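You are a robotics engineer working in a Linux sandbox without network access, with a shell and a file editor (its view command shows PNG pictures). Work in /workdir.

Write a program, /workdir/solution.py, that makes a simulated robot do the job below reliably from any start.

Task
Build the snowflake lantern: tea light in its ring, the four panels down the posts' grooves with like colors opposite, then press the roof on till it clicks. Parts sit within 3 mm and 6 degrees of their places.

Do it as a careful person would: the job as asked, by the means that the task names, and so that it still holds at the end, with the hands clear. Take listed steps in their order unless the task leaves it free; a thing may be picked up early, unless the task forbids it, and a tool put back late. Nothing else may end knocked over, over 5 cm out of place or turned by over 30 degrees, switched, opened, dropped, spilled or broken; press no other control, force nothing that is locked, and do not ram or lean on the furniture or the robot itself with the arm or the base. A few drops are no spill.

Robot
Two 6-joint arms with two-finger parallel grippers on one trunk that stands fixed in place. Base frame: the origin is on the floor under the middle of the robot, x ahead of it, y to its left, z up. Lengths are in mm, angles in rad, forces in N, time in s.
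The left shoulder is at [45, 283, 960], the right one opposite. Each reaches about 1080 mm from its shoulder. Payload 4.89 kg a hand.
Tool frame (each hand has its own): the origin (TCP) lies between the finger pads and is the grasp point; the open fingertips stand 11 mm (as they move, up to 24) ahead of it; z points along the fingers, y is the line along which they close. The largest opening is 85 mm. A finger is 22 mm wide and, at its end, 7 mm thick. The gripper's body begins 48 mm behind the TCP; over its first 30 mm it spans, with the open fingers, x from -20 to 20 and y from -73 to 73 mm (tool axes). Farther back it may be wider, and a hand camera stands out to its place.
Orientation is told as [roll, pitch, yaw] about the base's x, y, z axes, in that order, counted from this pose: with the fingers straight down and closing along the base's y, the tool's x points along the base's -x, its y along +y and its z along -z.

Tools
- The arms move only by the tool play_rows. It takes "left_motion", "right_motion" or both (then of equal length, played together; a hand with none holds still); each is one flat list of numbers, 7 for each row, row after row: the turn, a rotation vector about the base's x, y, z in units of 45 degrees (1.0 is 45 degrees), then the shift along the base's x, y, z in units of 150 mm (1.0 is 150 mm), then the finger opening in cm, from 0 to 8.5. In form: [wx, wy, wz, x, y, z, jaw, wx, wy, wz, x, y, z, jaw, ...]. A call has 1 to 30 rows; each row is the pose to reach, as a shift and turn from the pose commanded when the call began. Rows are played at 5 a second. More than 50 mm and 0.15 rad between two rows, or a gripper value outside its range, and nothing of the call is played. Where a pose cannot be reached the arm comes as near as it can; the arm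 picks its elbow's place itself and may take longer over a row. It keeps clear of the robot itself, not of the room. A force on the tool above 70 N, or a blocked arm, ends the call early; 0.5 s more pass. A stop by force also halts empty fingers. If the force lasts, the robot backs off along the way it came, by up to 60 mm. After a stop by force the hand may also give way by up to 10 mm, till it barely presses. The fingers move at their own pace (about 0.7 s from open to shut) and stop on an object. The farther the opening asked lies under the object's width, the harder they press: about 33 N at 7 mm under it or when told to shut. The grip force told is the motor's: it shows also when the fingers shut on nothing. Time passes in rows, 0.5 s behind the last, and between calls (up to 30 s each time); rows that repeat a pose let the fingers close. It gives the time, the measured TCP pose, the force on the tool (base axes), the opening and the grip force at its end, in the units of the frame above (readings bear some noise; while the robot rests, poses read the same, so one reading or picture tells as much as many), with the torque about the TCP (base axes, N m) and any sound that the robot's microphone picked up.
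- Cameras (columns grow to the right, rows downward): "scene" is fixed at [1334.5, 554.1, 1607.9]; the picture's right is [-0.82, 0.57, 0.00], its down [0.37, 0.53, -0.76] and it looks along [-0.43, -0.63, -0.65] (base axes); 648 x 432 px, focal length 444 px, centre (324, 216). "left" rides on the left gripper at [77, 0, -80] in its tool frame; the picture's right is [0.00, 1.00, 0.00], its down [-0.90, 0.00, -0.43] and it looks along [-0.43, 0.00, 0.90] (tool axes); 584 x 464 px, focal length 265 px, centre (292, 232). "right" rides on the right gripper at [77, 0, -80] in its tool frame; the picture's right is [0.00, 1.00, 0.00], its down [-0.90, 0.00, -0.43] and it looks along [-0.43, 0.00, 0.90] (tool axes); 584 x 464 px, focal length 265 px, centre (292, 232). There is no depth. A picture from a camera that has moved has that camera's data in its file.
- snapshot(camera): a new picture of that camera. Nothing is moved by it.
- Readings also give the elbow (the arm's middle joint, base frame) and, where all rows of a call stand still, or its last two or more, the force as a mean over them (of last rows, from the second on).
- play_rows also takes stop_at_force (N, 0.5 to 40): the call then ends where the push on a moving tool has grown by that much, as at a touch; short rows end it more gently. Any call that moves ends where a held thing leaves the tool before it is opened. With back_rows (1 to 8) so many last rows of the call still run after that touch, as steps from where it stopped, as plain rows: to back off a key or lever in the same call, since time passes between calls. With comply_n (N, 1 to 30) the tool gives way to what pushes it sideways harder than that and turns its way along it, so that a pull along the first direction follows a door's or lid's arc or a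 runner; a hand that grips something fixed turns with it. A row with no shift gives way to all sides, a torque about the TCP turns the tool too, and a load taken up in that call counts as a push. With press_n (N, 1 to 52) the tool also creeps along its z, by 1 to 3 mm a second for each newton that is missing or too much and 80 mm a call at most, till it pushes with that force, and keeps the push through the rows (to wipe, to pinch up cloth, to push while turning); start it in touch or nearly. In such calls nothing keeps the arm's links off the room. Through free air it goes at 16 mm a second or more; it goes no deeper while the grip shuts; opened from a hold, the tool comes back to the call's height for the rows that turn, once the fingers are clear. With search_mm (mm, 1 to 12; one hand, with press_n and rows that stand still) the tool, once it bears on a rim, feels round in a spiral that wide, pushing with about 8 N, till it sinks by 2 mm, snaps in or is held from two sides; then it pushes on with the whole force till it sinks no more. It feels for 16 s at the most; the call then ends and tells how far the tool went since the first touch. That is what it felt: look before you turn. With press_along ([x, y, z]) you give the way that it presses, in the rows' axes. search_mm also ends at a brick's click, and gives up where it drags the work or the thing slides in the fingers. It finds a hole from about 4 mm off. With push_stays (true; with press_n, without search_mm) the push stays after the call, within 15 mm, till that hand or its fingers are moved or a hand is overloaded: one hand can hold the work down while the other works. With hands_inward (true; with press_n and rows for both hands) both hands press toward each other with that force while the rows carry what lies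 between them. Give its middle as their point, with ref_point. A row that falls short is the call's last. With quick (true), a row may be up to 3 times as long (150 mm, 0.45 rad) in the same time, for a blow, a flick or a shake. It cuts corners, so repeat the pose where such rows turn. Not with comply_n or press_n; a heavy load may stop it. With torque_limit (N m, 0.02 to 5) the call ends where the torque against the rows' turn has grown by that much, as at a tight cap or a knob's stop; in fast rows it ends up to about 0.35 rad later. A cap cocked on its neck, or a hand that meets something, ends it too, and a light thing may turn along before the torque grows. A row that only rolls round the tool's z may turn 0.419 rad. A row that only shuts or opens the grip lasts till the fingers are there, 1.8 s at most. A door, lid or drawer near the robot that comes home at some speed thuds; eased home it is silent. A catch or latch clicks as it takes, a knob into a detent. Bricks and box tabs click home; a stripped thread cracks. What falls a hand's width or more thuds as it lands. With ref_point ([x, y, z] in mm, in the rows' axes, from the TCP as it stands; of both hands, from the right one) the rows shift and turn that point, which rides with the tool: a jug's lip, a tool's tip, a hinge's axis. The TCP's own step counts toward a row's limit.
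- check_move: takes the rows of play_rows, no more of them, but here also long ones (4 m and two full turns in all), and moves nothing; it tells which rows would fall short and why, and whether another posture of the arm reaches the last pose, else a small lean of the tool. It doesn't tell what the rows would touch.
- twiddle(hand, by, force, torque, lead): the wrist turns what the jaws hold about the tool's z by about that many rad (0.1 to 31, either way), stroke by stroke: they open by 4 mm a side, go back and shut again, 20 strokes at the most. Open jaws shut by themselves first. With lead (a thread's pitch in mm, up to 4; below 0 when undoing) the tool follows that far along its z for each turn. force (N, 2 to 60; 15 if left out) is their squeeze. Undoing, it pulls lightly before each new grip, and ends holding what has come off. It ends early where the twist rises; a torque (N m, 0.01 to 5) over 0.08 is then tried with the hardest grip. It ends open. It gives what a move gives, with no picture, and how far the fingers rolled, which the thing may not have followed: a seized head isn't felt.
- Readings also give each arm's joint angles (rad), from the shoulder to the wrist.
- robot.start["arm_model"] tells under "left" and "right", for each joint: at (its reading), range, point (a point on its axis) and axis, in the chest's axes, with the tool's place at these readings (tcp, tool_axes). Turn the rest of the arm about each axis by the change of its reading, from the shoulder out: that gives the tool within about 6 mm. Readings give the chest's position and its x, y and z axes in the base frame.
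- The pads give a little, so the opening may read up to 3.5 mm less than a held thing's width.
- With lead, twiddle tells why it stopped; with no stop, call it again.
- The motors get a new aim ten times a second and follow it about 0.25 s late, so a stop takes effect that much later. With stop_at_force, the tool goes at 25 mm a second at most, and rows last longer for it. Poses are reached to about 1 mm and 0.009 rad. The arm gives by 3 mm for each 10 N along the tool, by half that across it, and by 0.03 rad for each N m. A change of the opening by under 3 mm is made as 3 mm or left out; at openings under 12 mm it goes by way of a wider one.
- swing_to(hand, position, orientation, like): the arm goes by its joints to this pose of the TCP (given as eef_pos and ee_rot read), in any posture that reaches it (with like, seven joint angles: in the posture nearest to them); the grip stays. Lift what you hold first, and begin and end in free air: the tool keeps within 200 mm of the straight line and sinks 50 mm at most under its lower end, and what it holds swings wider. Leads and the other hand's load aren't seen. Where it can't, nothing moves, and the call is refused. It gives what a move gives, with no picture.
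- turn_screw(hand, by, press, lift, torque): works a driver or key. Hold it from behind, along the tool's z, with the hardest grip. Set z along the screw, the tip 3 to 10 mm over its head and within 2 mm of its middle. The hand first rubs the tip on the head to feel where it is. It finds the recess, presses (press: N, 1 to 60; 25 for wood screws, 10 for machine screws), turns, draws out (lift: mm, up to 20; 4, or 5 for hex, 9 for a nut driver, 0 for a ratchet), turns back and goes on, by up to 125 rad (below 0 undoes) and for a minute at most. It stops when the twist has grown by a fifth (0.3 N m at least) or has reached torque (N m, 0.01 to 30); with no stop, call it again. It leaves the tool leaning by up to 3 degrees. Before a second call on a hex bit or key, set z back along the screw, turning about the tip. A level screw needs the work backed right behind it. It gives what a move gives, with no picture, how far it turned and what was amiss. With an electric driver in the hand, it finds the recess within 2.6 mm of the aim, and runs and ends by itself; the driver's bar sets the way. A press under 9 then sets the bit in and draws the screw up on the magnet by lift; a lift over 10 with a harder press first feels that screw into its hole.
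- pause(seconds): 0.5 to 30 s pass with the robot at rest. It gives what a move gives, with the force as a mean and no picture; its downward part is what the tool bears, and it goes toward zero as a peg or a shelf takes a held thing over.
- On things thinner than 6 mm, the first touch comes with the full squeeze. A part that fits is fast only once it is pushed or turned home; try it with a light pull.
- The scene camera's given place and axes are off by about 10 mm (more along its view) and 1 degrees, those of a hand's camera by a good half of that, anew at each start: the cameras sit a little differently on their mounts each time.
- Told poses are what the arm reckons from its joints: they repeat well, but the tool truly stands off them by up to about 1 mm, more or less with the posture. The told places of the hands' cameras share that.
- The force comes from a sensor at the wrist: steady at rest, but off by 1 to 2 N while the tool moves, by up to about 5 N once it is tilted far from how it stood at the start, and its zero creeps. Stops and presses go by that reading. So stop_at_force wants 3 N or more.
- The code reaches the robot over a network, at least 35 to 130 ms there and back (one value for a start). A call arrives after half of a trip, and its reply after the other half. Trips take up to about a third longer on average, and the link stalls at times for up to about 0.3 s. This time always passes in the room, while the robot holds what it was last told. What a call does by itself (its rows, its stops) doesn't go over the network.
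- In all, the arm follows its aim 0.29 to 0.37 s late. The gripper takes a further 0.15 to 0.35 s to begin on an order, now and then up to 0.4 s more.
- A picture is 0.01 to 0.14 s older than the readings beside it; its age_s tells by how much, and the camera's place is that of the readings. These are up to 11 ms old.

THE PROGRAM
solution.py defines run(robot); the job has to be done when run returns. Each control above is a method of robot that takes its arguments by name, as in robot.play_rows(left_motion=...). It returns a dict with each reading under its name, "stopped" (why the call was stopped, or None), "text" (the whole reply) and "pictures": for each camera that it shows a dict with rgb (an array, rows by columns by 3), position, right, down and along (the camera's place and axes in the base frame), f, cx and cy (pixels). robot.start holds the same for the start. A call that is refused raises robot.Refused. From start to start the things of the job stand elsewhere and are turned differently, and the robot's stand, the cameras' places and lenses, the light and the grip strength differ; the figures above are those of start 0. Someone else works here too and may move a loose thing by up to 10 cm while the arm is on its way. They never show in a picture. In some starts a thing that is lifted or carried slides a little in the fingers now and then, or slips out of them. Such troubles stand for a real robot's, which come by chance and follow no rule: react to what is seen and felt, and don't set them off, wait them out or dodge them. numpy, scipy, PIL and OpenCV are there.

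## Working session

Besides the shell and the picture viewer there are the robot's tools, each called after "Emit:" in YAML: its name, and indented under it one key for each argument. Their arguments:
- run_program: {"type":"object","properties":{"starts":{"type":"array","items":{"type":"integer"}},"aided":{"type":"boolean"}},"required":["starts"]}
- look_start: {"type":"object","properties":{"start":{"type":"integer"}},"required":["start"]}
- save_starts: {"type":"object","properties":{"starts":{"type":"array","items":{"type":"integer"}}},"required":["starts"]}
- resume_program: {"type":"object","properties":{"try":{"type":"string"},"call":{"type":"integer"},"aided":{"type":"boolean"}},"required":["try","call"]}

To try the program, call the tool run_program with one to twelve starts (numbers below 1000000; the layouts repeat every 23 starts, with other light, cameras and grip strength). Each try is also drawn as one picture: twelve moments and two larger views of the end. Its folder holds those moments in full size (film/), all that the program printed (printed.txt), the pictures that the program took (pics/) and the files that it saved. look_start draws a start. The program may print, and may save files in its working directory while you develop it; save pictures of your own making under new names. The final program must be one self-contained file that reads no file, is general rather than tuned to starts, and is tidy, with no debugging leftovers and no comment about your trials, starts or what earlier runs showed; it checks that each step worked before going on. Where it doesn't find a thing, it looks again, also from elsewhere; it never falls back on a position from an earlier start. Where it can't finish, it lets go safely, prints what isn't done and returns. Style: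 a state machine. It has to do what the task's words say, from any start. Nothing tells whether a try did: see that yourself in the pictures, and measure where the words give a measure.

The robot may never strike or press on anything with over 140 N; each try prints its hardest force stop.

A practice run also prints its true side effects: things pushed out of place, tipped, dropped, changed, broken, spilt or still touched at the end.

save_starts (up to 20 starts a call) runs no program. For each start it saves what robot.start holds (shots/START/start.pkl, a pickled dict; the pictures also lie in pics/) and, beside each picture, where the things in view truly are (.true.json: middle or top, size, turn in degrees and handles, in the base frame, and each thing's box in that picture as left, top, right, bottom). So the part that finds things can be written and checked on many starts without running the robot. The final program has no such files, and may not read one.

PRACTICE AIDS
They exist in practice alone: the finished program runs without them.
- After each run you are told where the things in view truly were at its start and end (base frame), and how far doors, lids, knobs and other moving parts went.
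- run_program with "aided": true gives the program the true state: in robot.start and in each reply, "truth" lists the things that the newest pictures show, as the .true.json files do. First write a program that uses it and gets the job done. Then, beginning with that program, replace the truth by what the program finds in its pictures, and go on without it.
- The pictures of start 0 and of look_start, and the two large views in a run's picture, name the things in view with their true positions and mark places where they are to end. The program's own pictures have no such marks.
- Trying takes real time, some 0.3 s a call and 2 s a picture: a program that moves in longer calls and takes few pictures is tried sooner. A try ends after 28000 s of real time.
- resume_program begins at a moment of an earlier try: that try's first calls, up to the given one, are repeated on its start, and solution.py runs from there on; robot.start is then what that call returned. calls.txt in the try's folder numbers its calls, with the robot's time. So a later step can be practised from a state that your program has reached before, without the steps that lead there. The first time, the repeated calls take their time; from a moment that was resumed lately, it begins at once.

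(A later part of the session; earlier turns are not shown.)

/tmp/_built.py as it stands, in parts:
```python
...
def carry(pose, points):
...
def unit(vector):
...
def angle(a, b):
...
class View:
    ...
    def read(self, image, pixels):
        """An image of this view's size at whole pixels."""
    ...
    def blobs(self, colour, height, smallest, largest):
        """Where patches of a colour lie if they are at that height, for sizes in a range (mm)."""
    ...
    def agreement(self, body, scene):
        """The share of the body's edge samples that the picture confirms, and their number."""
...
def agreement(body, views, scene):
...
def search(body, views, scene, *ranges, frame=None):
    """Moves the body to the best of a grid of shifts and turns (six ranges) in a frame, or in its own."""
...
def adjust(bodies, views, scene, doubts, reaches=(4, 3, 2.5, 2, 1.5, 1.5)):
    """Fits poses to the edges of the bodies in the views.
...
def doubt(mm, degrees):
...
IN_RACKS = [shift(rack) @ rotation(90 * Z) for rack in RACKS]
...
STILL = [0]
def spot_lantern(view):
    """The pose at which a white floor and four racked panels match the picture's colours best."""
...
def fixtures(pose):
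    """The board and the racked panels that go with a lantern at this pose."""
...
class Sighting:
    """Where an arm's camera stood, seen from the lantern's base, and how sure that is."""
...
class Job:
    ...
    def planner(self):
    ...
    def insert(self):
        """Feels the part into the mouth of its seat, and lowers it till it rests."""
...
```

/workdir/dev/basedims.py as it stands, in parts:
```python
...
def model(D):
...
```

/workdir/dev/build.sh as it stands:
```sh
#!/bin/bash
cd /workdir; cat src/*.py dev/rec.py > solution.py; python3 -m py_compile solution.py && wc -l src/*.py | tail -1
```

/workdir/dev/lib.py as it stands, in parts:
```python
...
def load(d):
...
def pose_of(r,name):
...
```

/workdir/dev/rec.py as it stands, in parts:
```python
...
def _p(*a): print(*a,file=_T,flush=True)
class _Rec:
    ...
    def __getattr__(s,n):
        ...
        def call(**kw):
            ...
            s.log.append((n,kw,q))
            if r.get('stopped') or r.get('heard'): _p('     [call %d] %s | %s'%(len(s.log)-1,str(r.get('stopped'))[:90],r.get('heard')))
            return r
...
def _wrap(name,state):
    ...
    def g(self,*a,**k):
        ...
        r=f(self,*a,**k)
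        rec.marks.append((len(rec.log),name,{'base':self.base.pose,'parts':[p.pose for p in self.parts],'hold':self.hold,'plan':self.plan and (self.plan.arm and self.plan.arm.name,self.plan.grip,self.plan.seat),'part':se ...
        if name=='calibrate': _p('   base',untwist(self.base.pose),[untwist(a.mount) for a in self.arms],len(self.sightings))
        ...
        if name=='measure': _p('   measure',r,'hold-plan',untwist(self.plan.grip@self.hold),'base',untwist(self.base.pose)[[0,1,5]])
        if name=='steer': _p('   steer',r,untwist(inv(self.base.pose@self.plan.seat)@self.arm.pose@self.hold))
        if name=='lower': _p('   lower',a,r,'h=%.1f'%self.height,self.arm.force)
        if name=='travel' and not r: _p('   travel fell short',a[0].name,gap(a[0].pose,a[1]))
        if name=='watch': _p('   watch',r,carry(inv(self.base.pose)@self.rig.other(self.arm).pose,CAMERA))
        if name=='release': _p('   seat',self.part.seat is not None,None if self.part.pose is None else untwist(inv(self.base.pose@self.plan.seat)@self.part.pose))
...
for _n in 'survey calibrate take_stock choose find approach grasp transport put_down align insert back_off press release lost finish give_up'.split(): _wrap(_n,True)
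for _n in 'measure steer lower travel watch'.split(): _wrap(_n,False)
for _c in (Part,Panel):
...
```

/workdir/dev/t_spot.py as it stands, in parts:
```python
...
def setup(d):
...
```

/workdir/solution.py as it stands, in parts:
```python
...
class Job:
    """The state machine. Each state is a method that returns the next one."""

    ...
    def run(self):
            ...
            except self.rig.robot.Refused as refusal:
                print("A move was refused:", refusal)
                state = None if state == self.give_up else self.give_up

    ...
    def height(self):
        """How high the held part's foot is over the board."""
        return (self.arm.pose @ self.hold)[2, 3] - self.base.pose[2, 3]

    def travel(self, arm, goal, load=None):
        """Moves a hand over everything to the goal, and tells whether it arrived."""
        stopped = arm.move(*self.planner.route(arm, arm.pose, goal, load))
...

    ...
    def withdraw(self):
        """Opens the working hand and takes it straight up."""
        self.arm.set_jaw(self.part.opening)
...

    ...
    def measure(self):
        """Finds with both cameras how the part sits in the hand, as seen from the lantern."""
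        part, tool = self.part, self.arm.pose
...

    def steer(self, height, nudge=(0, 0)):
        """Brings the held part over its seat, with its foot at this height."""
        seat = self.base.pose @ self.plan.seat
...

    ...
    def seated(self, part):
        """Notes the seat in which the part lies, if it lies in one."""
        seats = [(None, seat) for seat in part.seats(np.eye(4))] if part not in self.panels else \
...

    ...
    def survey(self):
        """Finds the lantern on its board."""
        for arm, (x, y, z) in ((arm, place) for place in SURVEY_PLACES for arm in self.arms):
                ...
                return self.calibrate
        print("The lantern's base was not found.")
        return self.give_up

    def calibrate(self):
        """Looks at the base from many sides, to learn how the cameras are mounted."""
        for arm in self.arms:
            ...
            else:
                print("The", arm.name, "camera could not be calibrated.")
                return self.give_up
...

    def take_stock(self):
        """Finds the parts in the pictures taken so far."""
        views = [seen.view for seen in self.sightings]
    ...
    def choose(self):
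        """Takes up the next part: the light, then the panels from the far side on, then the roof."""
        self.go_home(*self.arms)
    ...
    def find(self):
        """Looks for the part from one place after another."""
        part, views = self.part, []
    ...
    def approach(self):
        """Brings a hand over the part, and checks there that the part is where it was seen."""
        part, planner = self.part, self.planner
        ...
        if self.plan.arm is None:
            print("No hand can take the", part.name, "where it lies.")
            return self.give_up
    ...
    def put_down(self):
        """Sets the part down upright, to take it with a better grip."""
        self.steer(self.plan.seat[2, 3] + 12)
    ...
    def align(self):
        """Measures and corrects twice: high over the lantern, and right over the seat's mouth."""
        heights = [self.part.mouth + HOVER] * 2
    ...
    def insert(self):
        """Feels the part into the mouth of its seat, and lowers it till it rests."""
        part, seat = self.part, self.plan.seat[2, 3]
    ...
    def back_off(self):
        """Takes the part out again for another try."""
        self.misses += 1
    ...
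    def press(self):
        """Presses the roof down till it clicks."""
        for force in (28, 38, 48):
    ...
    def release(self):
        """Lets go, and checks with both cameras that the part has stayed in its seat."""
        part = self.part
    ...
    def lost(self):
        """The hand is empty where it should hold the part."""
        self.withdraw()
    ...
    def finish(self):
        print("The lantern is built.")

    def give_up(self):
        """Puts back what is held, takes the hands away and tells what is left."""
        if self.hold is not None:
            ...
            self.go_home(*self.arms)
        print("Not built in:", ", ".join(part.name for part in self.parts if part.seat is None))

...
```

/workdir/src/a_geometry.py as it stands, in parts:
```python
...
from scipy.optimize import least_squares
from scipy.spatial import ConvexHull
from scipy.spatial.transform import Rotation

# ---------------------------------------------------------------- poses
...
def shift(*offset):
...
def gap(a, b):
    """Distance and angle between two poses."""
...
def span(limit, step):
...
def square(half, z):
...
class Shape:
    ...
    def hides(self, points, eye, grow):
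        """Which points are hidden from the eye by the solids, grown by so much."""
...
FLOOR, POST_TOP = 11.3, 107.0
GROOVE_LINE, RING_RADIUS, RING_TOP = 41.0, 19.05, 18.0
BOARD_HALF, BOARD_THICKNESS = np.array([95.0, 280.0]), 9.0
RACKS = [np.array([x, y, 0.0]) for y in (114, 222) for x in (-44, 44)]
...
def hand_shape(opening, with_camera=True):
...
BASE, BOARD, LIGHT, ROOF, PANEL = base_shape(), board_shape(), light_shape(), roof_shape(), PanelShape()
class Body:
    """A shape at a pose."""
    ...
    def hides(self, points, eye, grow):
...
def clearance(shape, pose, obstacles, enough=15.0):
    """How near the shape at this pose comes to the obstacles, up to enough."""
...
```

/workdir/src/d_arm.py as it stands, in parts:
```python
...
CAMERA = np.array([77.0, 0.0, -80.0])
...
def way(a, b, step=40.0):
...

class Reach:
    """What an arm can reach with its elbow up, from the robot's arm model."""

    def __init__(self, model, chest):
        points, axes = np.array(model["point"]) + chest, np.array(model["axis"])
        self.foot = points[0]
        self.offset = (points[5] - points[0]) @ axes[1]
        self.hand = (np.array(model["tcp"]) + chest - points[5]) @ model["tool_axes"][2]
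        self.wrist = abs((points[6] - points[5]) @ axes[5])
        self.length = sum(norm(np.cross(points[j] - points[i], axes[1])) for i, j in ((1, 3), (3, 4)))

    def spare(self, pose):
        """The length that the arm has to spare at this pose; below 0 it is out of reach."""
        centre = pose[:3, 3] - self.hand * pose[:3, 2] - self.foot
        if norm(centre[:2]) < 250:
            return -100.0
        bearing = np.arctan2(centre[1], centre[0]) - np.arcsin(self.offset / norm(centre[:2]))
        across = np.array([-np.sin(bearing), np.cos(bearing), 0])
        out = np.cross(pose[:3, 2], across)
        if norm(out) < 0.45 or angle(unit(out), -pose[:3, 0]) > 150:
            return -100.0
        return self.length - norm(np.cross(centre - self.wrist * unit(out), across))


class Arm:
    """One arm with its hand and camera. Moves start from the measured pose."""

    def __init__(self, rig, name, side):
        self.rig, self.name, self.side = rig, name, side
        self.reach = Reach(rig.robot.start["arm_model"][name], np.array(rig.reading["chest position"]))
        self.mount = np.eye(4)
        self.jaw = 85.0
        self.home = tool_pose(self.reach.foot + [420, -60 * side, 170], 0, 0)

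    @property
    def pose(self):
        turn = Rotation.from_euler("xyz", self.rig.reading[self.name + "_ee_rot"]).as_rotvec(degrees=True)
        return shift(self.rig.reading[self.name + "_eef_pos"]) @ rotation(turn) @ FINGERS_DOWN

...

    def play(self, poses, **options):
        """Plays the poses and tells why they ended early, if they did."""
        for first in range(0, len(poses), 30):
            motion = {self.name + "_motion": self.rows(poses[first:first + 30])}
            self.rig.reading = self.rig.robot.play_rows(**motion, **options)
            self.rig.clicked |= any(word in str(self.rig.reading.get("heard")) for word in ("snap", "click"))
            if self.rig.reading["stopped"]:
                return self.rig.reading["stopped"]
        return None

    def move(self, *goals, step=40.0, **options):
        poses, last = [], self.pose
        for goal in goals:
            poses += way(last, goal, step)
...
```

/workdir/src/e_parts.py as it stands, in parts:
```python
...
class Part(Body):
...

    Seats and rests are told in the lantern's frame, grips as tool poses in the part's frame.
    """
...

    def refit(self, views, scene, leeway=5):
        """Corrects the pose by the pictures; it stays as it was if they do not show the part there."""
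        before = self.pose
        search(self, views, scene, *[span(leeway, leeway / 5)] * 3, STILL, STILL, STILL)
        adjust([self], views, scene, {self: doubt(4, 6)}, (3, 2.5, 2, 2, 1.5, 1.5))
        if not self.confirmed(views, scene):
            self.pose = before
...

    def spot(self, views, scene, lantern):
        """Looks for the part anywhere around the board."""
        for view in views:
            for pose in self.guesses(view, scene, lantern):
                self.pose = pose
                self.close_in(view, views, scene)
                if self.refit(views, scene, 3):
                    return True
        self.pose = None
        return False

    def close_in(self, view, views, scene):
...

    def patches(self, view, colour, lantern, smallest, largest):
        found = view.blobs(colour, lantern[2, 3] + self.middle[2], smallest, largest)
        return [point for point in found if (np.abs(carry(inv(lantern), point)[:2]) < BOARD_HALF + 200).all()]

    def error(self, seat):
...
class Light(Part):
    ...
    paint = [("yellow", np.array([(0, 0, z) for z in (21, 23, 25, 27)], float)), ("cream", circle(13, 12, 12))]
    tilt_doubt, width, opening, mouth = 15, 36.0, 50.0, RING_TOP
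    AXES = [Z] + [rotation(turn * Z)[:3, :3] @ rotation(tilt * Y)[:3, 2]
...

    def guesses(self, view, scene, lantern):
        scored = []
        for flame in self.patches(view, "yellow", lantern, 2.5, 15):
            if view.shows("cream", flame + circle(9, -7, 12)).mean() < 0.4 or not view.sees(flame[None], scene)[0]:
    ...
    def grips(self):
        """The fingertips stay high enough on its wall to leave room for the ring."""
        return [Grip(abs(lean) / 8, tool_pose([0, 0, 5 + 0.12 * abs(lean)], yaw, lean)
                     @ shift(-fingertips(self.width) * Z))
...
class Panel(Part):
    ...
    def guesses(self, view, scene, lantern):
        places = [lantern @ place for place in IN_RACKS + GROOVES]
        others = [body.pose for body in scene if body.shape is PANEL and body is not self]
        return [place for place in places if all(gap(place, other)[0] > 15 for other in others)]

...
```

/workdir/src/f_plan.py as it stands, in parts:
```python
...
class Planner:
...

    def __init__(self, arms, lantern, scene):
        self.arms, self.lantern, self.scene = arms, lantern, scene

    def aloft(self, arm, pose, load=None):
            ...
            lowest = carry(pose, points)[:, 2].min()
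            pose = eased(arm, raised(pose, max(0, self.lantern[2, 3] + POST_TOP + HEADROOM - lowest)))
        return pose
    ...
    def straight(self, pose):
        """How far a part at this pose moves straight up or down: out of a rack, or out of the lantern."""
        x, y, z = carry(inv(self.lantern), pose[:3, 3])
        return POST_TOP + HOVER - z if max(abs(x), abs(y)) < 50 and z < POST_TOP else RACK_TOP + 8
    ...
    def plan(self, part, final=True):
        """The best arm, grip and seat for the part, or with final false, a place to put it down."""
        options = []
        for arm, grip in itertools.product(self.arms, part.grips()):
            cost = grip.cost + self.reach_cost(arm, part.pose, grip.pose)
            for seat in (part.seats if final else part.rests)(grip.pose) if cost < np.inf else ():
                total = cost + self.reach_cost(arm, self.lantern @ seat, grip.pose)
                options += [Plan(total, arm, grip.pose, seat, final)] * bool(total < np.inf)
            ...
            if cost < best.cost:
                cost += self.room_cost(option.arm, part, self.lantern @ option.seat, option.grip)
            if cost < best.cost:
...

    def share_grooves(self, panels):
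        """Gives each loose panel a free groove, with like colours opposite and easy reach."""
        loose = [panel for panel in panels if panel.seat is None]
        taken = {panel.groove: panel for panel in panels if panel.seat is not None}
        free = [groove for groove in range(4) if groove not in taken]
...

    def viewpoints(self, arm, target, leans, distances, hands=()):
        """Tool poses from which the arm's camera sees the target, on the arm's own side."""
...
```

View /workdir/runs/009_start17/film.png

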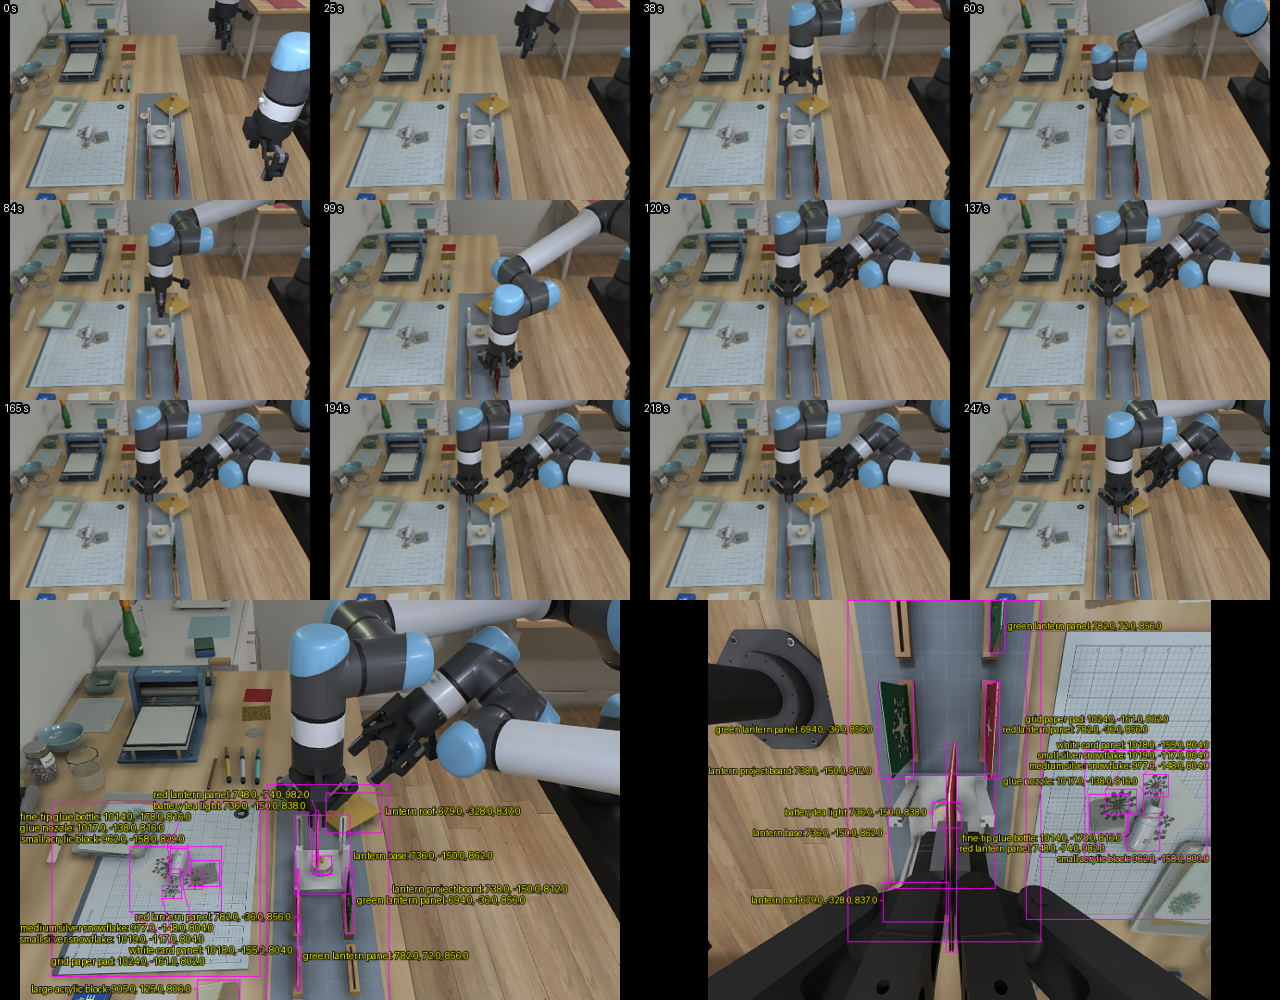

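```bash
cd /workdir && python3 - <<'E'
s=open('src/d_arm.py').read()
old=s[s.index("class Reach:"):s.index("class Arm:")]
new='''class Reach:
    """What an arm can reach with its elbow up, and where its links then lie, from the robot's arm model."""

    def __init__(self, model, chest):
        points, axes = np.array(model["point"]) + chest, np.array(model["axis"])
        self.foot = points[0]
        self.offsets = (points - points[0]) @ axes[1]
        self.hand = (np.array(model["tcp"]) + chest - points[5]) @ model["tool_axes"][2]
        self.wrist = abs((points[6] - points[5]) @ axes[5])
        self.upper, self.fore = (norm(np.cross(points[j] - points[i], axes[1])) for i, j in ((1, 3), (3, 4)))

    def plane(self, pose):
        """The normal of the arm's plane, the wrist's direction, and the forearm's end as seen from the shoulder."""
        centre = pose[:3, 3] - self.hand * pose[:3, 2] - self.foot
        bearing = np.arctan2(centre[1], centre[0]) - np.arcsin(self.offsets[5] / max(norm(centre[:2]), 250))
        across = np.array([-np.sin(bearing), np.cos(bearing), 0])
        out = np.cross(pose[:3, 2], across)
        return across, out, centre - self.wrist * unit(out) - self.offsets[5] * across

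    def spare(self, pose):
        """The length that the arm has to spare at this pose; below 0 it is out of reach."""
        _, out, end = self.plane(pose)
        if norm(end[:2]) < 200 or norm(out) < 0.45 or angle(unit(out), -pose[:3, 0]) > 150:
            return -100.0
        return self.upper + self.fore - norm(end)

    def links(self, pose):
        """Points along the middle of the arm's links."""
        across, out, end = self.plane(pose)
        along = min(self.upper, (self.upper ** 2 - self.fore ** 2 + end @ end) / (2 * norm(end)))
        elbow = along * unit(end) + np.sqrt(self.upper ** 2 - along ** 2) * np.cross(unit(end), across)
        joints = [(0 * Z, 1), (elbow, 1), (elbow, 3), (end, 4), (end, 5), (end + self.wrist * unit(out), 5)]
        chain = [self.foot + point + self.offsets[joint] * across for point, joint in joints]
        chain.append(carry(pose, -60 * Z))
        return np.vstack([np.linspace(a, b, int(norm(b - a) / 30) + 2) for a, b in zip(chain, chain[1:])])


'''
s=s.replace(old,new)
open('src/d_arm.py','w').write(s)
E
python3 - <<'E'
import sys; sys.path.insert(0,'dev')
from lib import *
from scipy.spatial.distance import cdist
log=load('runs/009_start17')
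class R: pass
r=R(); r.start=log[0][2]; rig=Rig(r)
for i in (35,50,62,63,155,156,157,158):
    n,kw,q=log[i]
    L=[a.reach.links(pose_of(q,a.name)) for a in rig.arms]
    D=cdist(*L); k=np.unravel_index(D.argmin(),D.shape)
    print(i,round(D.min()),k,[len(l) for l in L],L[0][k[0]],L[1][k[1]],[round(cdist([q[a.name+'_elbow']],l).min()) for a,l in zip(rig.arms,L)],[v for kk,v in q.items() if 'out of reach' in kk])
print(log[160])
E
```

```text
35 165 (np.int64(55), np.int64(52)) [56, 56] [655.67  -5.78 993.34] [ 738.08 -148.81  988.41] [0, 1] []
50 129 (np.int64(47), np.int64(29)) [56, 56] [ 484.83 -229.63 1199.32] [ 512.31 -328.67 1277.68] [1, 1] []
62 111 (np.int64(47), np.int64(29)) [56, 56] [ 484.83 -229.33 1199.32] [ 517.36 -330.34 1231.9 ] [1, 0] ['row 14 (row 14: the arm would meet the other arm; short by 3.0 mm and 0.0 rad)']
63 111 (np.int64(47), np.int64(29)) [56, 56] [ 484.83 -229.33 1199.32] [ 517.35 -330.34 1231.96] [1, 0] ['row 5 (row 5: the arm would meet the other arm; short by 4.0 mm and 0.0 rad)']
155 110 (np.int64(47), np.int64(29)) [56, 56] [ 484.83 -229.33 1199.32] [ 517.84 -329.45 1230.6 ] [1, 1] ['row 2 (row 2: the arm would meet the other arm; short by 36.0 mm and 0.052 rad)']
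156 126 (np.int64(47), np.int64(29)) [56, 56] [ 484.83 -229.33 1199.32] [ 511.45 -331.05 1268.57] [1, 1] []
157 95 (np.int64(47), np.int64(29)) [56, 56] [ 484.73 -229.43 1199.12] [ 500.06 -282.59 1275.75] [1, 1] ['row 4 (row 4: the arm would meet the other arm; short by 7.0 mm and 0.0 rad)']
158 94 (np.int64(47), np.int64(29)) [56, 56] [ 484.83 -229.73 1199.22] [ 500.06 -283.12 1275.35] [1, 1] ['row 4 (row 4: the arm would meet the other arm; short by 4.0 mm and 0.0 rad)']
('play_rows', {'right_motion': [-0.0038196848853826455, 1.6056801583947202e-05, -1.6835160195526613e-16, -0.0013333333333336364, 0.0013333333333333524, -0.39885826734158625, 0.0, -0.0038196848853826455, 1.6056801583947202e-05, -1.6835160195526613e-16, -0.0013333333333336364, 0.0013333333333333524, -0.4054843591559294, 0.0, -0.0038196848853826455, 1.6056801583947202e-05, -1.6835160195526613e-16, -0.0013333333333336364, 0.0013333333333333524, -0.41211045097027255, 0.0, -0.0038196848853826455, 1.6056801583947202e-05, -1.6835160195526613e-16, -0.0013333333333336364, 0.0013333333333333524, -0.4187365427846157, 0.0, -0.0038196848853826455, 1.6056801583947202e-05, -1.6835160195526613e-16, -0.0013333333333336364, 0.0013333333333333524, -0.4253626345989589, 0.0, -0.0038196848853826455, 1.6056801583947202e-05, -1.6835160195526613e-16, -0.0013333333333336364, 0.0013333333333333524, -0.43198872641330127, 0.0, -0.0038196848853826455, 1.6056801583947202e-05, -1.6835160195526613e-16, -0.0013333333333336364, 0.0013333333333333524, -0.4386148182276444, 0.0, -0.0038196848853826455, 1.6056801583947202e-05, -1.6835160195526613e-16, -0.0013333333333336364, 0.0013333333333333524, -0.44524091004198757, 0.0, -0.0038196848853826455, 1.6056801583947202e-05, -1.6835160195526613e-16, -0.0013333333333336364, 0.0013333333333333524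, -0.45186700185632994, 0.0, -0.0038196848853826455, 1.6056801583947202e-05, -1.6835160195526613e-16, -0.0013333333333336364, 0.0013333333333333524, -0.4584930936706731, 0.0, -0.0038196848853826455, 1.6056801583947202e-05, -1.6835160195526613e-16, -0.0013333333333336364, 0.0013333333333333524, -0.46511918548501624, 0.0, -0.0038196848853826455, 1.6056801583947202e-05, -1.6835160195526613e-16, -0.0013333333333336364, 0.0013333333333333524, -0.4717452772993594, 0.0, -0.0038196848853826455, 1.6056801583947202e-05, -1.6835160195526613e-16, -0.0013333333333336364, 0.0013333333333333524, -0.47837136911370254, 0.0, -0.0038196848853826455, 1.6056801583947202e-05, -1.6835160195526613e-16, -0.0013333333333336364, 0.0013333333333333524, -0.48499746092804497, 0.0, -0.0038196848853826455, 1.6056801583947202e-05, -1.6835160195526613e-16, -0.0013333333333336364, 0.0013333333333333524, -0.4916235527423881, 0.0, -0.0038196848853826455, 1.6056801583947202e-05, -1.6835160195526613e-16, -0.0013333333333336364, 0.0013333333333333524, -0.49824964455673126, 0.0, -0.0038196848853826455, 1.6056801583947202e-05, -1.6835160195526613e-16, -0.0013333333333336364, 0.0013333333333333524, -0.5048757363710736, 0.0, -0.0038196848853826455, 1.6056801583947202e-05, -1.6835160195526613e-16, -0.0013333333333336364, 0.0013333333333333524, -0.5115018281854168, 0.0, -0.0038196848853826455, 1.6056801583947202e-05, -1.6835160195526613e-16, -0.0013333333333336364, 0.0013333333333333524, -0.5181279199997599, 0.0, -0.0038196848853826455, 1.6056801583947202e-05, -1.6835160195526613e-16, -0.0013333333333336364, 0.0013333333333333524, -0.5247540118141031, 0.0, -0.0038196848853826455, 1.6056801583947202e-05, -1.6835160195526613e-16, -0.0013333333333336364, 0.0013333333333333524, -0.5313801036284455, 0.0, -0.0038196848853826455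, 1.6056801583947202e-05, -1.6835160195526613e-16, -0.0013333333333336364, 0.0013333333333333524, -0.5380061954427886, 0.0, -0.0038196848853826455, 1.6056801583947202e-05, -1.6835160195526613e-16, -0.0013333333333336364, 0.0013333333333333524, -0.5446322872571318, 0.0, -0.0038196848853826455, 1.6056801583947202e-05, -1.6835160195526613e-16, -0.0013333333333336364, 0.0013333333333333524, -0.5512583790714749, 0.0, -0.0038196848853826455, 1.6056801583947202e-05, -1.6835160195526613e-16, -0.0013333333333336364, 0.0013333333333333524, -0.5578844708858174, 0.0, -0.0038196848853826455, 1.6056801583947202e-05, -1.6835160195526613e-16, -0.0013333333333336364, 0.0013333333333333524, -0.5645105627001605, 0.0, -0.0038196848853826455, 1.6056801583947202e-05, -1.6835160195526613e-16, -0.0013333333333336364, 0.0013333333333333524, -0.5711366545145037, 0.0, -0.0038196848853826455, 1.6056801583947202e-05, -1.6835160195526613e-16, -0.0013333333333336364, 0.0013333333333333524, -0.5777627463288468, 0.0, -0.0038196848853826455, 1.6056801583947202e-05, -1.6835160195526613e-16, -0.0013333333333336364, 0.0013333333333333524, -0.58438883814319, 0.0, -0.0038196848853826455, 1.6056801583947202e-05, -1.6835160195526613e-16, -0.0013333333333336364, 0.0013333333333333524, -0.5910149299575324, 0.0], 'stop_at_force': 4}, ('refused', 'row 1 steps farther than a row can; nothing moved'))
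```

```bash
cd /workdir && python3 - <<'E'
s=open('src/a_geometry.py').read()
s=s.replace("from scipy.spatial import ConvexHull\n","from scipy.spatial import ConvexHull\nfrom scipy.spatial.distance import cdist\n")
open('src/a_geometry.py','w').write(s)

s=open('src/d_arm.py').read()
old=s[s.index("    def play(self"):s.index("    def move(self")]
new='''    def play(self, poses, **options):
        """Plays the poses and tells why they ended early, if they did: "stopped" or "short"."""
        for first in range(0, len(poses), 30):
            motion = {self.name + "_motion": self.rows(poses[first:first + 30])}
            reading = self.rig.reading = self.rig.robot.play_rows(**motion, **options)
            self.rig.clicked |= any(word in str(reading.get("heard")) for word in ("snap", "click"))
            if reading["stopped"]:
                return "stopped"
            if "out of reach" in reading["text"]:
                return "short"
        return None

'''
s=s.replace(old,new)
open('src/d_arm.py','w').write(s)

s=open('src/e_parts.py').read()
s=s.replace('''    def spot(self, views, scene, lantern):
        """Looks for the part anywhere around the board."""
        for view in views:
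            for pose in self.guesses(view, scene, lantern):''','''    def spot(self, views, scene):
        """Looks for the part anywhere around the board."""
        self.pose = None
        for view in views:
            for pose in self.guesses(view, scene):''')
s=s.replace('''                if self.refit(views, scene, 3):
                    return True
        self.pose = None
        return False
''','''                if self.refit(views, scene, 3):
                    return True
                self.pose = None
        return False
''')
s=s.replace('''    def refit(self, views, scene, leeway=5):
        """Corrects the pose by the pictures; it stays as it was if they do not show the part there."""
        before = self.pose
        search(self, views, scene, *[span(leeway, leeway / 5)] * 3, STILL, STILL, STILL)
        adjust([self], views, scene, {self: doubt(4, 6)}, (3, 2.5, 2, 2, 1.5, 1.5))
''','''    def refit(self, views, scene, leeway):
        """Corrects the pose by about so many mm; it stays as it was if the pictures do not show the part there."""
        before = self.pose
        if leeway > 1:
            search(self, views, scene, *[span(leeway, 1)] * 3, STILL, STILL, STILL)
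        adjust([self], views, scene, {self: doubt(leeway, 1.5 * leeway)}, (4, 3, 2.5, 2, 1.5, 1.5))
''')
s=s.replace('''    def patches(self, view, colour, lantern, smallest, largest):
        found = view.blobs(colour, lantern[2, 3] + self.middle[2], smallest, largest)
        return [point for point in found if (np.abs(carry(inv(lantern), point)[:2]) < BOARD_HALF + 200).all()]
''','''    def patches(self, view, colour, scene, smallest, largest):
        board = scene.board.pose
        found = view.blobs(colour, board[2, 3] + self.middle[2], smallest, largest)
        return [point for point in found if (np.abs(carry(inv(board), point)[:2]) < BOARD_HALF + 200).all()]
''')
s=s.replace("def guesses(self, view, scene, lantern)","def guesses(self, view, scene)").replace('"yellow", lantern,','"yellow", scene,')
s=s.replace('''        places = [lantern @ place for place in IN_RACKS + GROOVES]
        others = [body.pose for body in scene if body.shape is PANEL and body is not self]
''','''        places = [scene.board.pose @ rack for rack in IN_RACKS] + [scene.base.pose @ groove for groove in GROOVES]
        others = [body.pose for body in scene if body.shape is PANEL]
''')
s=s.replace("Seats and rests are told in the lantern's frame,","Seats are told in the base's frame, rests in the board's,")
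s=s.replace("tool_pose([0, 0, 5 + 0.12 * abs(lean)], yaw, lean)","tool_pose([0, 0, 6.3 + 0.1 * abs(lean)], yaw, lean)")
s=s.replace("15, 36.0, 50.0, RING_TOP","15, 37.0, 50.0, RING_TOP")
s+='''

class Scene:
    """What is known of the things on the table. Iterating gives the bodies whose place is known."""

    def __init__(self):
        self.base, self.board = Body(BASE, None), Body(BOARD, None)
        self.light, self.panels, self.roof = Light(), [Panel() for _ in RACKS], Roof()
        self.parts = [self.light, *self.panels, self.roof]

    def __iter__(self):
        return (body for body in (self.base, self.board, *self.parts) if body.pose is not None)

    def follow_base(self, views):
        """Fits the base, with what is built in, and the cameras to the pictures; tells whether it was found."""
        base, before = self.base, self.base.pose
        for reach, step, turn in ((0, 1, 0), (8, 1, 3), (120, 3, 24)):
            search(base, views, self, span(reach, step), span(reach, step), STILL, STILL, STILL, span(turn, 3))
            doubts = {base: [3, 3, 0.1, 0.02, 0.02, 2], **{view: doubt(1, 0.2) for view in views}}
            adjust([base], views, self, doubts, (3, 2.5, 2, 1.5))
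            if agreement(base, views, self).support > 0.6:
                for part in self.parts:
                    if part.seat is not None:
                        part.pose = base.pose @ inv(before) @ part.pose
                return True
            base.pose = before
        return False
'''
open('src/e_parts.py','w').write(s)

s=open('src/f_plan.py').read()
s=s.replace('''    def __init__(self, arms, lantern, scene):
        self.arms, self.lantern, self.scene = arms, lantern, scene
''','''    def __init__(self, arms, scene):
        self.arms, self.scene = arms, scene
''')
s=s.replace("self.lantern[2, 3] + POST_TOP","self.scene.board.pose[2, 3] + POST_TOP").replace("carry(inv(self.lantern), pose[:3, 3])","carry(inv(self.scene.base.pose), pose[:3, 3])")
s=s.replace('''        options = []
        for arm, grip in''','''        options, frame = [], (self.scene.base if final else self.scene.board).pose
        for arm, grip in''').replace("self.lantern @ seat,","frame @ seat,").replace("self.lantern @ option.seat,","frame @ option.seat,")
s=s.replace("def share_grooves(self, panels):","def share_grooves(self):").replace("loose = [panel for panel in panels if panel.seat is None]","loose = [panel for panel in self.scene.panels if panel.seat is None]").replace("for panel in panels if panel.seat is not None}","for panel in self.scene.panels if panel.seat is not None}")
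old=s[s.index("    def viewpoints("):]
new='''    def viewpoints(self, arm, target, leans, distances):
        """Tool poses in reach from which the arm's camera sees the target, on the arm's own side."""
        poses = [looking_at(target, *how) for how in itertools.product(span(90, 15), leans, distances)]
        return [pose for pose in poses if arm.reach.spare(pose) > 15 and (pose[1, 3] - target[1]) * arm.side > -40]

    def roomy(self, pose, bodies):
        return clearance(hand_shape(85), pose, bodies, 30) >= 30

    def lookout(self, helper, plan, part):
        """A pose from which the helper sees the part enter its seat, out of the working arm's way."""
        seat = self.scene.base.pose @ plan.seat
        entering = raised(seat, part.mouth - plan.seat[2, 3])
        tools = [eased(plan.arm, raised(seat @ plan.grip, rise))
                 for rise in np.linspace(0, POST_TOP + HEADROOM - plan.seat[2, 3], 3)]
        others = [body for body in self.scene if body is not part]
        target, points = entering[:3, 3], carry(entering, part.shape.edges[:, :3])

        def merit(pose):
            eye = carry(pose, CAMERA)
            hidden = np.any([body.hides(points, eye, 0) for body in others], axis=0)
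            return (1 - hidden.mean()) * abs(unit(target - eye) @ tools[0][:3, 1]) - norm(target - eye) / 1500

        def apart(poses, working):
            return min(cdist(helper.reach.links(pose), plan.arm.reach.links(tool)).min()
                       for pose in poses for tool in working) > 150

        hands = [Body(hand_shape(part.opening), tool) for tool in tools]
        for pose in sorted(self.viewpoints(helper, target, (20, 35, 50, 60), (200, 250, 300)), key=merit)[::-1]:
            if apart([pose], tools) and self.roomy(pose, others + hands) and \\
                    apart(self.route(helper, helper.home, pose), tools[-1:]):
                return pose
        return None
'''
s=s.replace(old,new)
open('src/f_plan.py','w').write(s)
E
cat > src/g_job.py <<'E'

# ---------------------------------------------------------------- the job

SURVEY_PLACES = [(680, 60, 1130), (680, 220, 1130), (600, -100, 1180), (760, 120, 1180)]
SEARCH_PLACES = [(0, 0, 5), (0, -220, 5), (0, 200, 5), (-60, -60, 30), (100, -100, 10), (100, 140, 10)]
TRIES_PER_PART = 8
NUDGES = [(0, 0), (0, 0), (0, 0.8), (0, -0.8), (0.8, 0), (-0.8, 0), (0, 0)]


class Job:
    """The state machine. Each state is a method that returns the next one."""

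    def __init__(self, robot):
        self.rig, self.scene = Rig(robot), Scene()
        self.arms, self.base = self.rig.arms, self.scene.base
        self.planner = Planner(self.arms, self.scene)
        self.sightings = []
        self.part = self.plan = None
        self.hold = None  # the part's pose in the tool's frame, while it is held
        self.origin = None  # where it was taken from
        self.tries, self.misses = Counter(), 0

    def run(self):
        state = self.survey
        while state:
            try:
                state = state()
            except self.rig.robot.Refused as refusal:
                print("A move was refused:", refusal)
                state = None if state == self.give_up else self.give_up

    # ------------------------------------------------------------ what the states share

    @property
    def arm(self):
        return self.plan.arm

    @property
    def helper(self):
        return self.rig.other(self.plan.arm)

    @property
    def holding(self):
        return self.part.width - min(6, 0.5 * self.part.width) < self.arm.opening < self.part.width + 3

    @property
    def seat(self):
        return (self.base if self.plan.final else self.scene.board).pose @ self.plan.seat

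    @property
    def height(self):
        """How high the held part's foot is over the board."""
        return (self.arm.pose @ self.hold)[2, 3] - self.base.pose[2, 3]

    def travel(self, arm, goal, load=None):
        """Moves a hand over everything to the goal, and tells whether it arrived."""
        return not arm.move(*self.planner.route(arm, arm.pose, goal, load))

    def go_home(self, *arms):
        for arm in arms:
            if gap(arm.pose, arm.home)[0] > 20:
                self.travel(arm, arm.home)

    def look_from(self, arm, pose):
        arm.jaw = 85.0
        self.travel(arm, pose)
        return arm.look()

    def withdraw(self):
        """Opens the working hand and takes it straight up."""
        self.arm.set_jaw(self.part.opening)
        top = raised(self.arm.pose, self.planner.straight(self.arm.pose @ self.hold))
        self.arm.move(eased(self.arm, top), self.planner.aloft(self.arm, top), step=20)
        self.hold = None

    def measure(self):
        """Finds with both cameras how the part sits in the hand, as seen from the lantern."""
        part, tool, scene = self.part, self.arm.pose, self.scene
        part.pose = tool @ self.hold
        views = [arm.look() for arm in self.arms]
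        if not scene.follow_base(views):
            return False
        search(part, views, scene, span(14, 2), span(1.5, 1.5), span(14, 2), STILL, span(21, 3), STILL,
               frame=tool @ shift(10 * Z))
        search(part, views, scene, *[span(2, 1)] * 3, STILL, STILL, span(4, 2))
        adjust([self.base, part], views, scene, {part: doubt(3, 3), **{view: doubt(1, 0.2) for view in views}})
        if not part.confirmed(views, scene):
            return False
        part.pose = part.aligned(tool @ self.hold)
        self.hold = inv(tool) @ part.pose
        return True

    def steer(self, height, nudge=(0, 0)):
        """Brings the held part over its seat, with its foot at this height."""
        goal, foot = self.seat @ shift(*nudge, height - self.plan.seat[2, 3]), square(30, 0)
        for _ in range(5):
            self.arm.move(goal @ inv(self.hold), step=12)
            off = carry(self.arm.pose @ self.hold, foot) - carry(goal, foot)
            if norm(off[:, :2], axis=1).max() < 0.4 or not self.holding:
                break
        return norm(off, axis=1).max() < 3

    def lower(self, height, step, force):
        """Lowers the held part to that height, and tells whether something stopped it before."""
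        return self.height > height and bool(self.arm.slide((height - self.height) * Z, step, stop_at_force=force))

    def note_seat(self, part):
        """Notes the seat in which the part lies, if it lies in one."""
        seats = [(None, seat) for seat in part.seats(np.eye(4))] if part not in self.scene.panels else \
            [(k, groove @ turn) for k, groove in enumerate(GROOVES) for turn in QUARTERS[::2]]
        for groove, seat in seats:
            distance, turn = part.error(self.base.pose @ seat)
            if distance < 3 and turn < 5:
                part.seat, part.groove = seat, groove

    # ------------------------------------------------------------ states

    def survey(self):
        """Finds the lantern on its board."""
        for (x, y, z), arm in itertools.product(SURVEY_PLACES, self.arms):
            arm.move(tool_pose([x, y * arm.side, z], 0, 15))
            view = arm.look()
            guess = spot_lantern(view)
            seen = guess is not None and Sighting(arm, view, guess, True)
            if seen and seen.good:
                self.sightings = [seen]
                self.base.pose = self.scene.board.pose = calibrate(self.arms, self.sightings, guess)
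                return self.calibrate
            arm.move(arm.home)
        print("The lantern's base was not found.")
        return self.give_up

    def calibrate(self):
        """Looks at the base from many sides, to learn how the cameras are mounted."""
        for arm in self.arms:
            self.go_home(self.rig.other(arm))
            target, bodies = carry(self.base.pose, 45 * Z), [self.base, *fixtures(self.base.pose)]
            poses = [pose for pose in self.planner.viewpoints(arm, target, range(0, 51, 10), [240])
                     if self.planner.roomy(pose, bodies)]
            mine = [seen for seen in self.sightings if seen.arm is arm]
            tried = [seen.view.tool for seen in mine]
            while len(mine) < 4:
                if len(tried) == 8:
                    print("The", arm.name, "camera could not be calibrated.")
                    return self.give_up
                tried.append(max(poses, key=lambda pose: min(gap(pose, other)[1] for other in tried)) if tried
                             else eased(arm, tool_pose(target + [-140, 100 * arm.side, 275], 0, 15)))
                seen = Sighting(arm, self.look_from(arm, tried[-1]), self.base.pose, len(mine) < 2)
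                if seen.good:
                    mine.append(seen)
                    self.sightings.append(seen)
                    self.base.pose = self.scene.board.pose = calibrate(self.arms, self.sightings, self.base.pose)
        return self.take_stock

    def take_stock(self):
        """Finds the parts in the pictures taken so far."""
        scene, views = self.scene, [seen.view for seen in self.sightings]
        for panel, rack in zip(scene.panels, IN_RACKS):
            panel.pose = scene.board.pose @ rack
        for panel in scene.panels:
            if not (panel.refit(views, scene, 4) and panel.learn_colour(views, scene)):
                panel.pose = None
        for part in (scene.roof, scene.light):
            part.spot(views, scene)
        return self.choose

    def choose(self):
        """Takes up the next part: the light, then the panels from the far side on, then the roof."""
        self.go_home(*self.arms)
        waiting = [part for part in self.scene.parts if part.seat is None]
        if not waiting:
            return self.finish
        self.part = waiting[0]
        if self.part in self.scene.panels:
            self.planner.share_grooves()
            self.part = max((panel for panel in self.scene.panels if panel.seat is None),
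                            key=lambda panel: (panel.pose is None, (self.base.pose @ GROOVES[panel.groove])[0, 3]))
        self.tries[self.part] += 1
        if self.tries[self.part] > TRIES_PER_PART:
            return self.give_up
        return self.find if self.part.pose is None else self.approach

    def find(self):
        """Looks for the part from one place after another."""
        views = []
        for x, y, lean in SEARCH_PLACES:
            target = carry(self.scene.board.pose, [x, y, 0])
            arm = min(self.arms, key=lambda arm: norm(arm.reach.foot - target))
            self.go_home(self.rig.other(arm))
            views.insert(0, self.look_from(arm, eased(arm, looking_at(target, 0, lean, 330))))
            if self.part.spot(views, self.scene):
                self.note_seat(self.part)
                return self.choose
        print("The", self.part.name, "was not found.")
        return self.give_up

    def approach(self):
        """Brings a hand over the part, and checks there that the part is where it was seen."""
        part = self.part
        self.plan = self.planner.plan(part)
        if self.plan.arm is None:
            self.plan = self.planner.plan(part, final=False)
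        if self.plan.arm is None:
            print("No hand can take the", part.name, "where it lies.")
            return self.give_up
        self.arm.jaw = part.opening
        self.travel(self.arm, eased(self.arm, raised(part.pose @ self.plan.grip, 55)))
        before, views = part.pose, [self.arm.look()]
        if not part.refit(views, self.scene, 1):
            part.spot(views, self.scene)
            return self.choose
        part.pose = part.aligned(before)
        return self.grasp

    def grasp(self):
        part, arm = self.part, self.arm
        goal = part.pose @ self.plan.grip
        self.hold, self.origin, self.misses = inv(self.plan.grip), part.pose, 0
        arm.move(raised(goal, 32), step=15)
        if not arm.move(goal, step=4, stop_at_force=5):
            arm.move(goal)
            self.hold = inv(arm.pose) @ part.pose
            arm.set_jaw(0.0)
            if self.holding:
                return self.transport
        return self.lost

    def transport(self):
        """Lifts the part and takes it over its seat; the other hand comes to look on."""
        arm, load = self.arm, Body(self.part.shape, self.hold)
        arm.slide(self.planner.straight(self.part.pose) * Z, step=6)
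        if self.holding:
            self.travel(arm, self.planner.aloft(arm, self.seat @ self.plan.grip, load), load)
        if not self.holding:
            return self.lost
        if not self.plan.final:
            return self.put_down
        lookout = self.planner.lookout(self.helper, self.plan, self.part)
        if lookout is not None:
            self.helper.jaw = 85.0
            self.travel(self.helper, lookout)
        return self.align

    def put_down(self):
        """Sets the part down upright, to take it with a better grip."""
        self.steer(self.plan.seat[2, 3] + 12)
        self.lower(self.plan.seat[2, 3] - 6, 1.0, 4)
        self.part.pose = self.arm.pose @ self.hold
        self.withdraw()
        return self.choose

    def align(self):
        """Measures and corrects twice: high over the lantern, and right over the seat's mouth."""
        low = self.part.mouth + HOVER
        for height in (low if self.misses else POST_TOP + HOVER, low):
            if not self.holding:
                return self.lost
            if not self.measure() or not self.steer(height, NUDGES[self.misses]):
                return self.back_off
        return self.insert

    def insert(self):
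        """Feels the part into the mouth of its seat, and lowers it till it rests."""
        part, seat = self.part, self.plan.seat[2, 3]
        touched = self.lower(max(part.mouth - 7, seat - 3), 0.8, 4)
        if not touched and self.height > seat + 6:
            touched = self.lower(seat + 5, 4, 10)
        if not touched:
            self.lower(seat - 5, 0.8, 4)
        if not self.holding:
            return self.lost
        if self.height > seat + 4.5:
            return self.back_off
        return self.press if part is self.scene.roof else self.release

    def back_off(self):
        """Takes the part out again for another try."""
        self.misses += 1
        if self.misses == len(NUDGES):
            return self.give_up
        self.arm.slide(max(0, self.part.mouth + HOVER + 2 - self.height) * Z, step=5)
        return self.align

    def press(self):
        """Presses the roof down till it clicks."""
        for force in (28, 38, 48):
            self.arm.play([self.arm.pose] * 12, press_n=force, press_along=[0, 0, -1])
            if self.rig.clicked:
                return self.release
        return self.back_off

    def release(self):
        """Lets go, and checks with both cameras that the part has stayed in its seat."""
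        part = self.part
        self.withdraw()
        part.pose = self.seat
        views = [arm.look() for arm in self.arms]
        self.scene.follow_base(views)
        if part.refit(views, self.scene, 4) or part.spot(views, self.scene):
            self.note_seat(part)
        self.go_home(self.helper)
        return self.choose

    def lost(self):
        """The hand is empty where it should hold the part."""
        self.withdraw()
        self.part.pose = None
        self.go_home(self.helper)
        return self.choose

    def finish(self):
        print("The lantern is built.")

    def give_up(self):
        """Puts back what is held, takes the hands away and tells what is left."""
        if self.hold is not None:
            self.arm.slide(max(0, POST_TOP + HOVER - self.height) * Z, step=6)
            self.go_home(self.helper)
            if self.holding and self.travel(self.arm, raised(self.origin, 25) @ inv(self.hold),
                                            Body(self.part.shape, self.hold)):
                self.lower(self.origin[2, 3] - self.base.pose[2, 3] - 3, 1.0, 4)
            self.withdraw()
        if self.base.pose is not None:
            self.go_home(*self.arms)
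        print("Not built in:", ", ".join(part.name for part in self.scene.parts if part.seat is None))


def run(robot):
    Job(robot).run()
E
python3 - <<'E'
s=open('/workdir/dev/rec.py').read()
s=s.replace("for p in self.parts","for p in self.scene.parts").replace("self.parts.index","self.scene.parts.index").replace("for p in self.panels","for p in self.scene.panels").replace("{'base':self.base.pose,","{'base':self.base.pose,'board':self.scene.board.pose,")
s=s.replace("inv(self.base.pose@self.plan.seat)","inv(self.seat)")
s=s.replace("""        if name=='watch': _p('   watch',r,carry(inv(self.base.pose)@self.rig.other(self.arm).pose,CAMERA))""","""        if name=='transport': _p('   eye',carry(inv(self.base.pose)@self.helper.pose,CAMERA),'w %.1f'%self.arm.opening)""").replace("lower travel watch","lower travel")
s=s.replace("            if r.get('stopped') or","            if 'out of reach' in r.get('text',''): _p('     [call %d]'%(len(s.log)-1),[v for k,v in r.items() if 'out of reach' in k])\n            if r.get('stopped') or")
s=s.replace("_p('   lower',a,r,","_p('   lower %.1f'%a[0],r,")
open('/workdir/dev/rec.py','w').write(s)
E
cat > dev/t_plan.py <<'E'
import sys; sys.path.insert(0,'dev')
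from t_spot import *
class R: pass
seen=set()
for d in DATA:
    log,vs,G,sc=setup(d)
    key=tuple((G[:2,3]/10).round())
    if key in seen: continue
    seen.add(key)
    r=R(); r.start=log[0][2]; rig=Rig(r); S=Scene(); S.base.pose=S.board.pose=G
    for p,k,c in zip(S.panels,IN_RACKS,('green','red','red','green')): p.pose=G@k; p.colour=c
    S.roof.spot(vs,S); S.light.spot(vs,S)
    P=Planner(rig.arms,S); m=''; t0=time.time()
    for k in range(6):
        if k in (1,2,3,4):
            P.share_grooves(); part=max((p for p in S.panels if p.seat is None),key=lambda p:GROOVES[p.groove][0,3])
        else: part=S.parts[k]
        pl=P.plan(part)
        if pl.arm is None: part.pose=G@shift(-55,-120,0); pl=P.plan(part)
        lo=P.lookout(rig.other(pl.arm),pl,part); tgt=carry(G,[*pl.seat[:2,3],part.mouth])
        if lo is None: m+=' | NONE'
        else:
            e=carry(lo,CAMERA); m+=' | %s%s %s %.2f'%(pl.arm.name[0],getattr(part,'groove',''),(e-G[:3,3]).round().astype(int),abs(unit(tgt-e)@(G@pl.seat@pl.grip)[:3,1]))
        part.seat=pl.seat; part.pose=G@pl.seat
    print(d.split('start')[1],G[:2,3].round(),m,'%.0fs'%(time.time()-t0))
E
python3 dev/t_plan.py; dev/build.sh
```

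```text
0 [838.   0.]  | l [   0 -238   94] 0.95 | l3 [-197    0  183] 0.95 | l0 [   0 -197  183] 0.95 | l2 [   0 -279  183] 0.95 | l1 [-271  -62  183] 0.92 | r [-62 230 183] 0.95 3s
1 [838. -50.]  | r [  0 266 157] 0.89 | r3 [-197    0  183] 0.95 | l0 [   0 -197  183] 0.95 | r2 [  0 197 183] 0.95 | l1 [-279    0  183] 0.95 | r [  0 238 183] 0.95 2s
3 [788. -50.]  | r [  0 266 157] 0.89 | r3 [-189   62  183] 0.92 | l0 [   0 -197  183] 0.95 | r2 [  0 197 183] 0.95 | l1 [-271  -62  183] 0.92 | r [  0 238 183] 0.95 3s
4 [ 838. -150.]  | r [  0 266 157] 0.89 | r3 [-189   62  183] 0.92 | l0 [   0 -197  183] 0.95 | r2 [  0 197 183] 0.95 | r1 [-271   62  183] 0.92 | r [-62 230 183] 0.95 3s
6 [789.  -0.]  | l [   0 -286  109] 0.95 | l3 [-197    0  183] 0.95 | l0 [   0 -197  183] 0.95 | r2 [  0 197 183] 0.95 | l1 [-271  -62  183] 0.92 | r [-62 230 183] 0.95 3s
11 [838.  50.]  | l [   0 -238   94] 0.95 | l3 [-197    0  183] 0.95 | l0 [   0 -197  183] 0.95 | l2 [   0 -279  183] 0.95 | l1 [-327    0  198] 0.95 | r [-119  206  183] 0.95 3s
12 [ 787. -100.]  | r [  0 266 157] 0.89 | r3 [-245    0  198] 0.95 | r0 [  0 279 183] 0.95 | r2 [  0 197 183] 0.95 | l1 [-271  -62  183] 0.92 | r [-62 230 183] 0.95 2s
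13 [ 839. -101.]  | r [  0 266 157] 0.89 | r3 [-197    0  183] 0.95 | l0 [   0 -197  183] 0.95 | r2 [  0 197 183] 0.95 | l1 [-279    0  183] 0.95 | r [  0 238 183] 0.95 2s
16 [738.  50.]  | l [   0 -238   94] 0.95 | l3 [-189  -62  183] 0.92 | l0 [   0 -197  183] 0.95 | l2 [   0 -279  183] 0.95 | l1 [-271  -62  183] 0.92 | r [  0 238 183] 0.92 2s
17 [ 738. -150.]  | r [  0 266 157] 0.89 | r3 [-245    0  198] 0.95 | r0 [  0 279 183] 0.95 | r2 [  0 197 183] 0.95 | r1 [-327    0  198] 0.95 | r [  0 238 183] 0.92 2s
 1403 total
```

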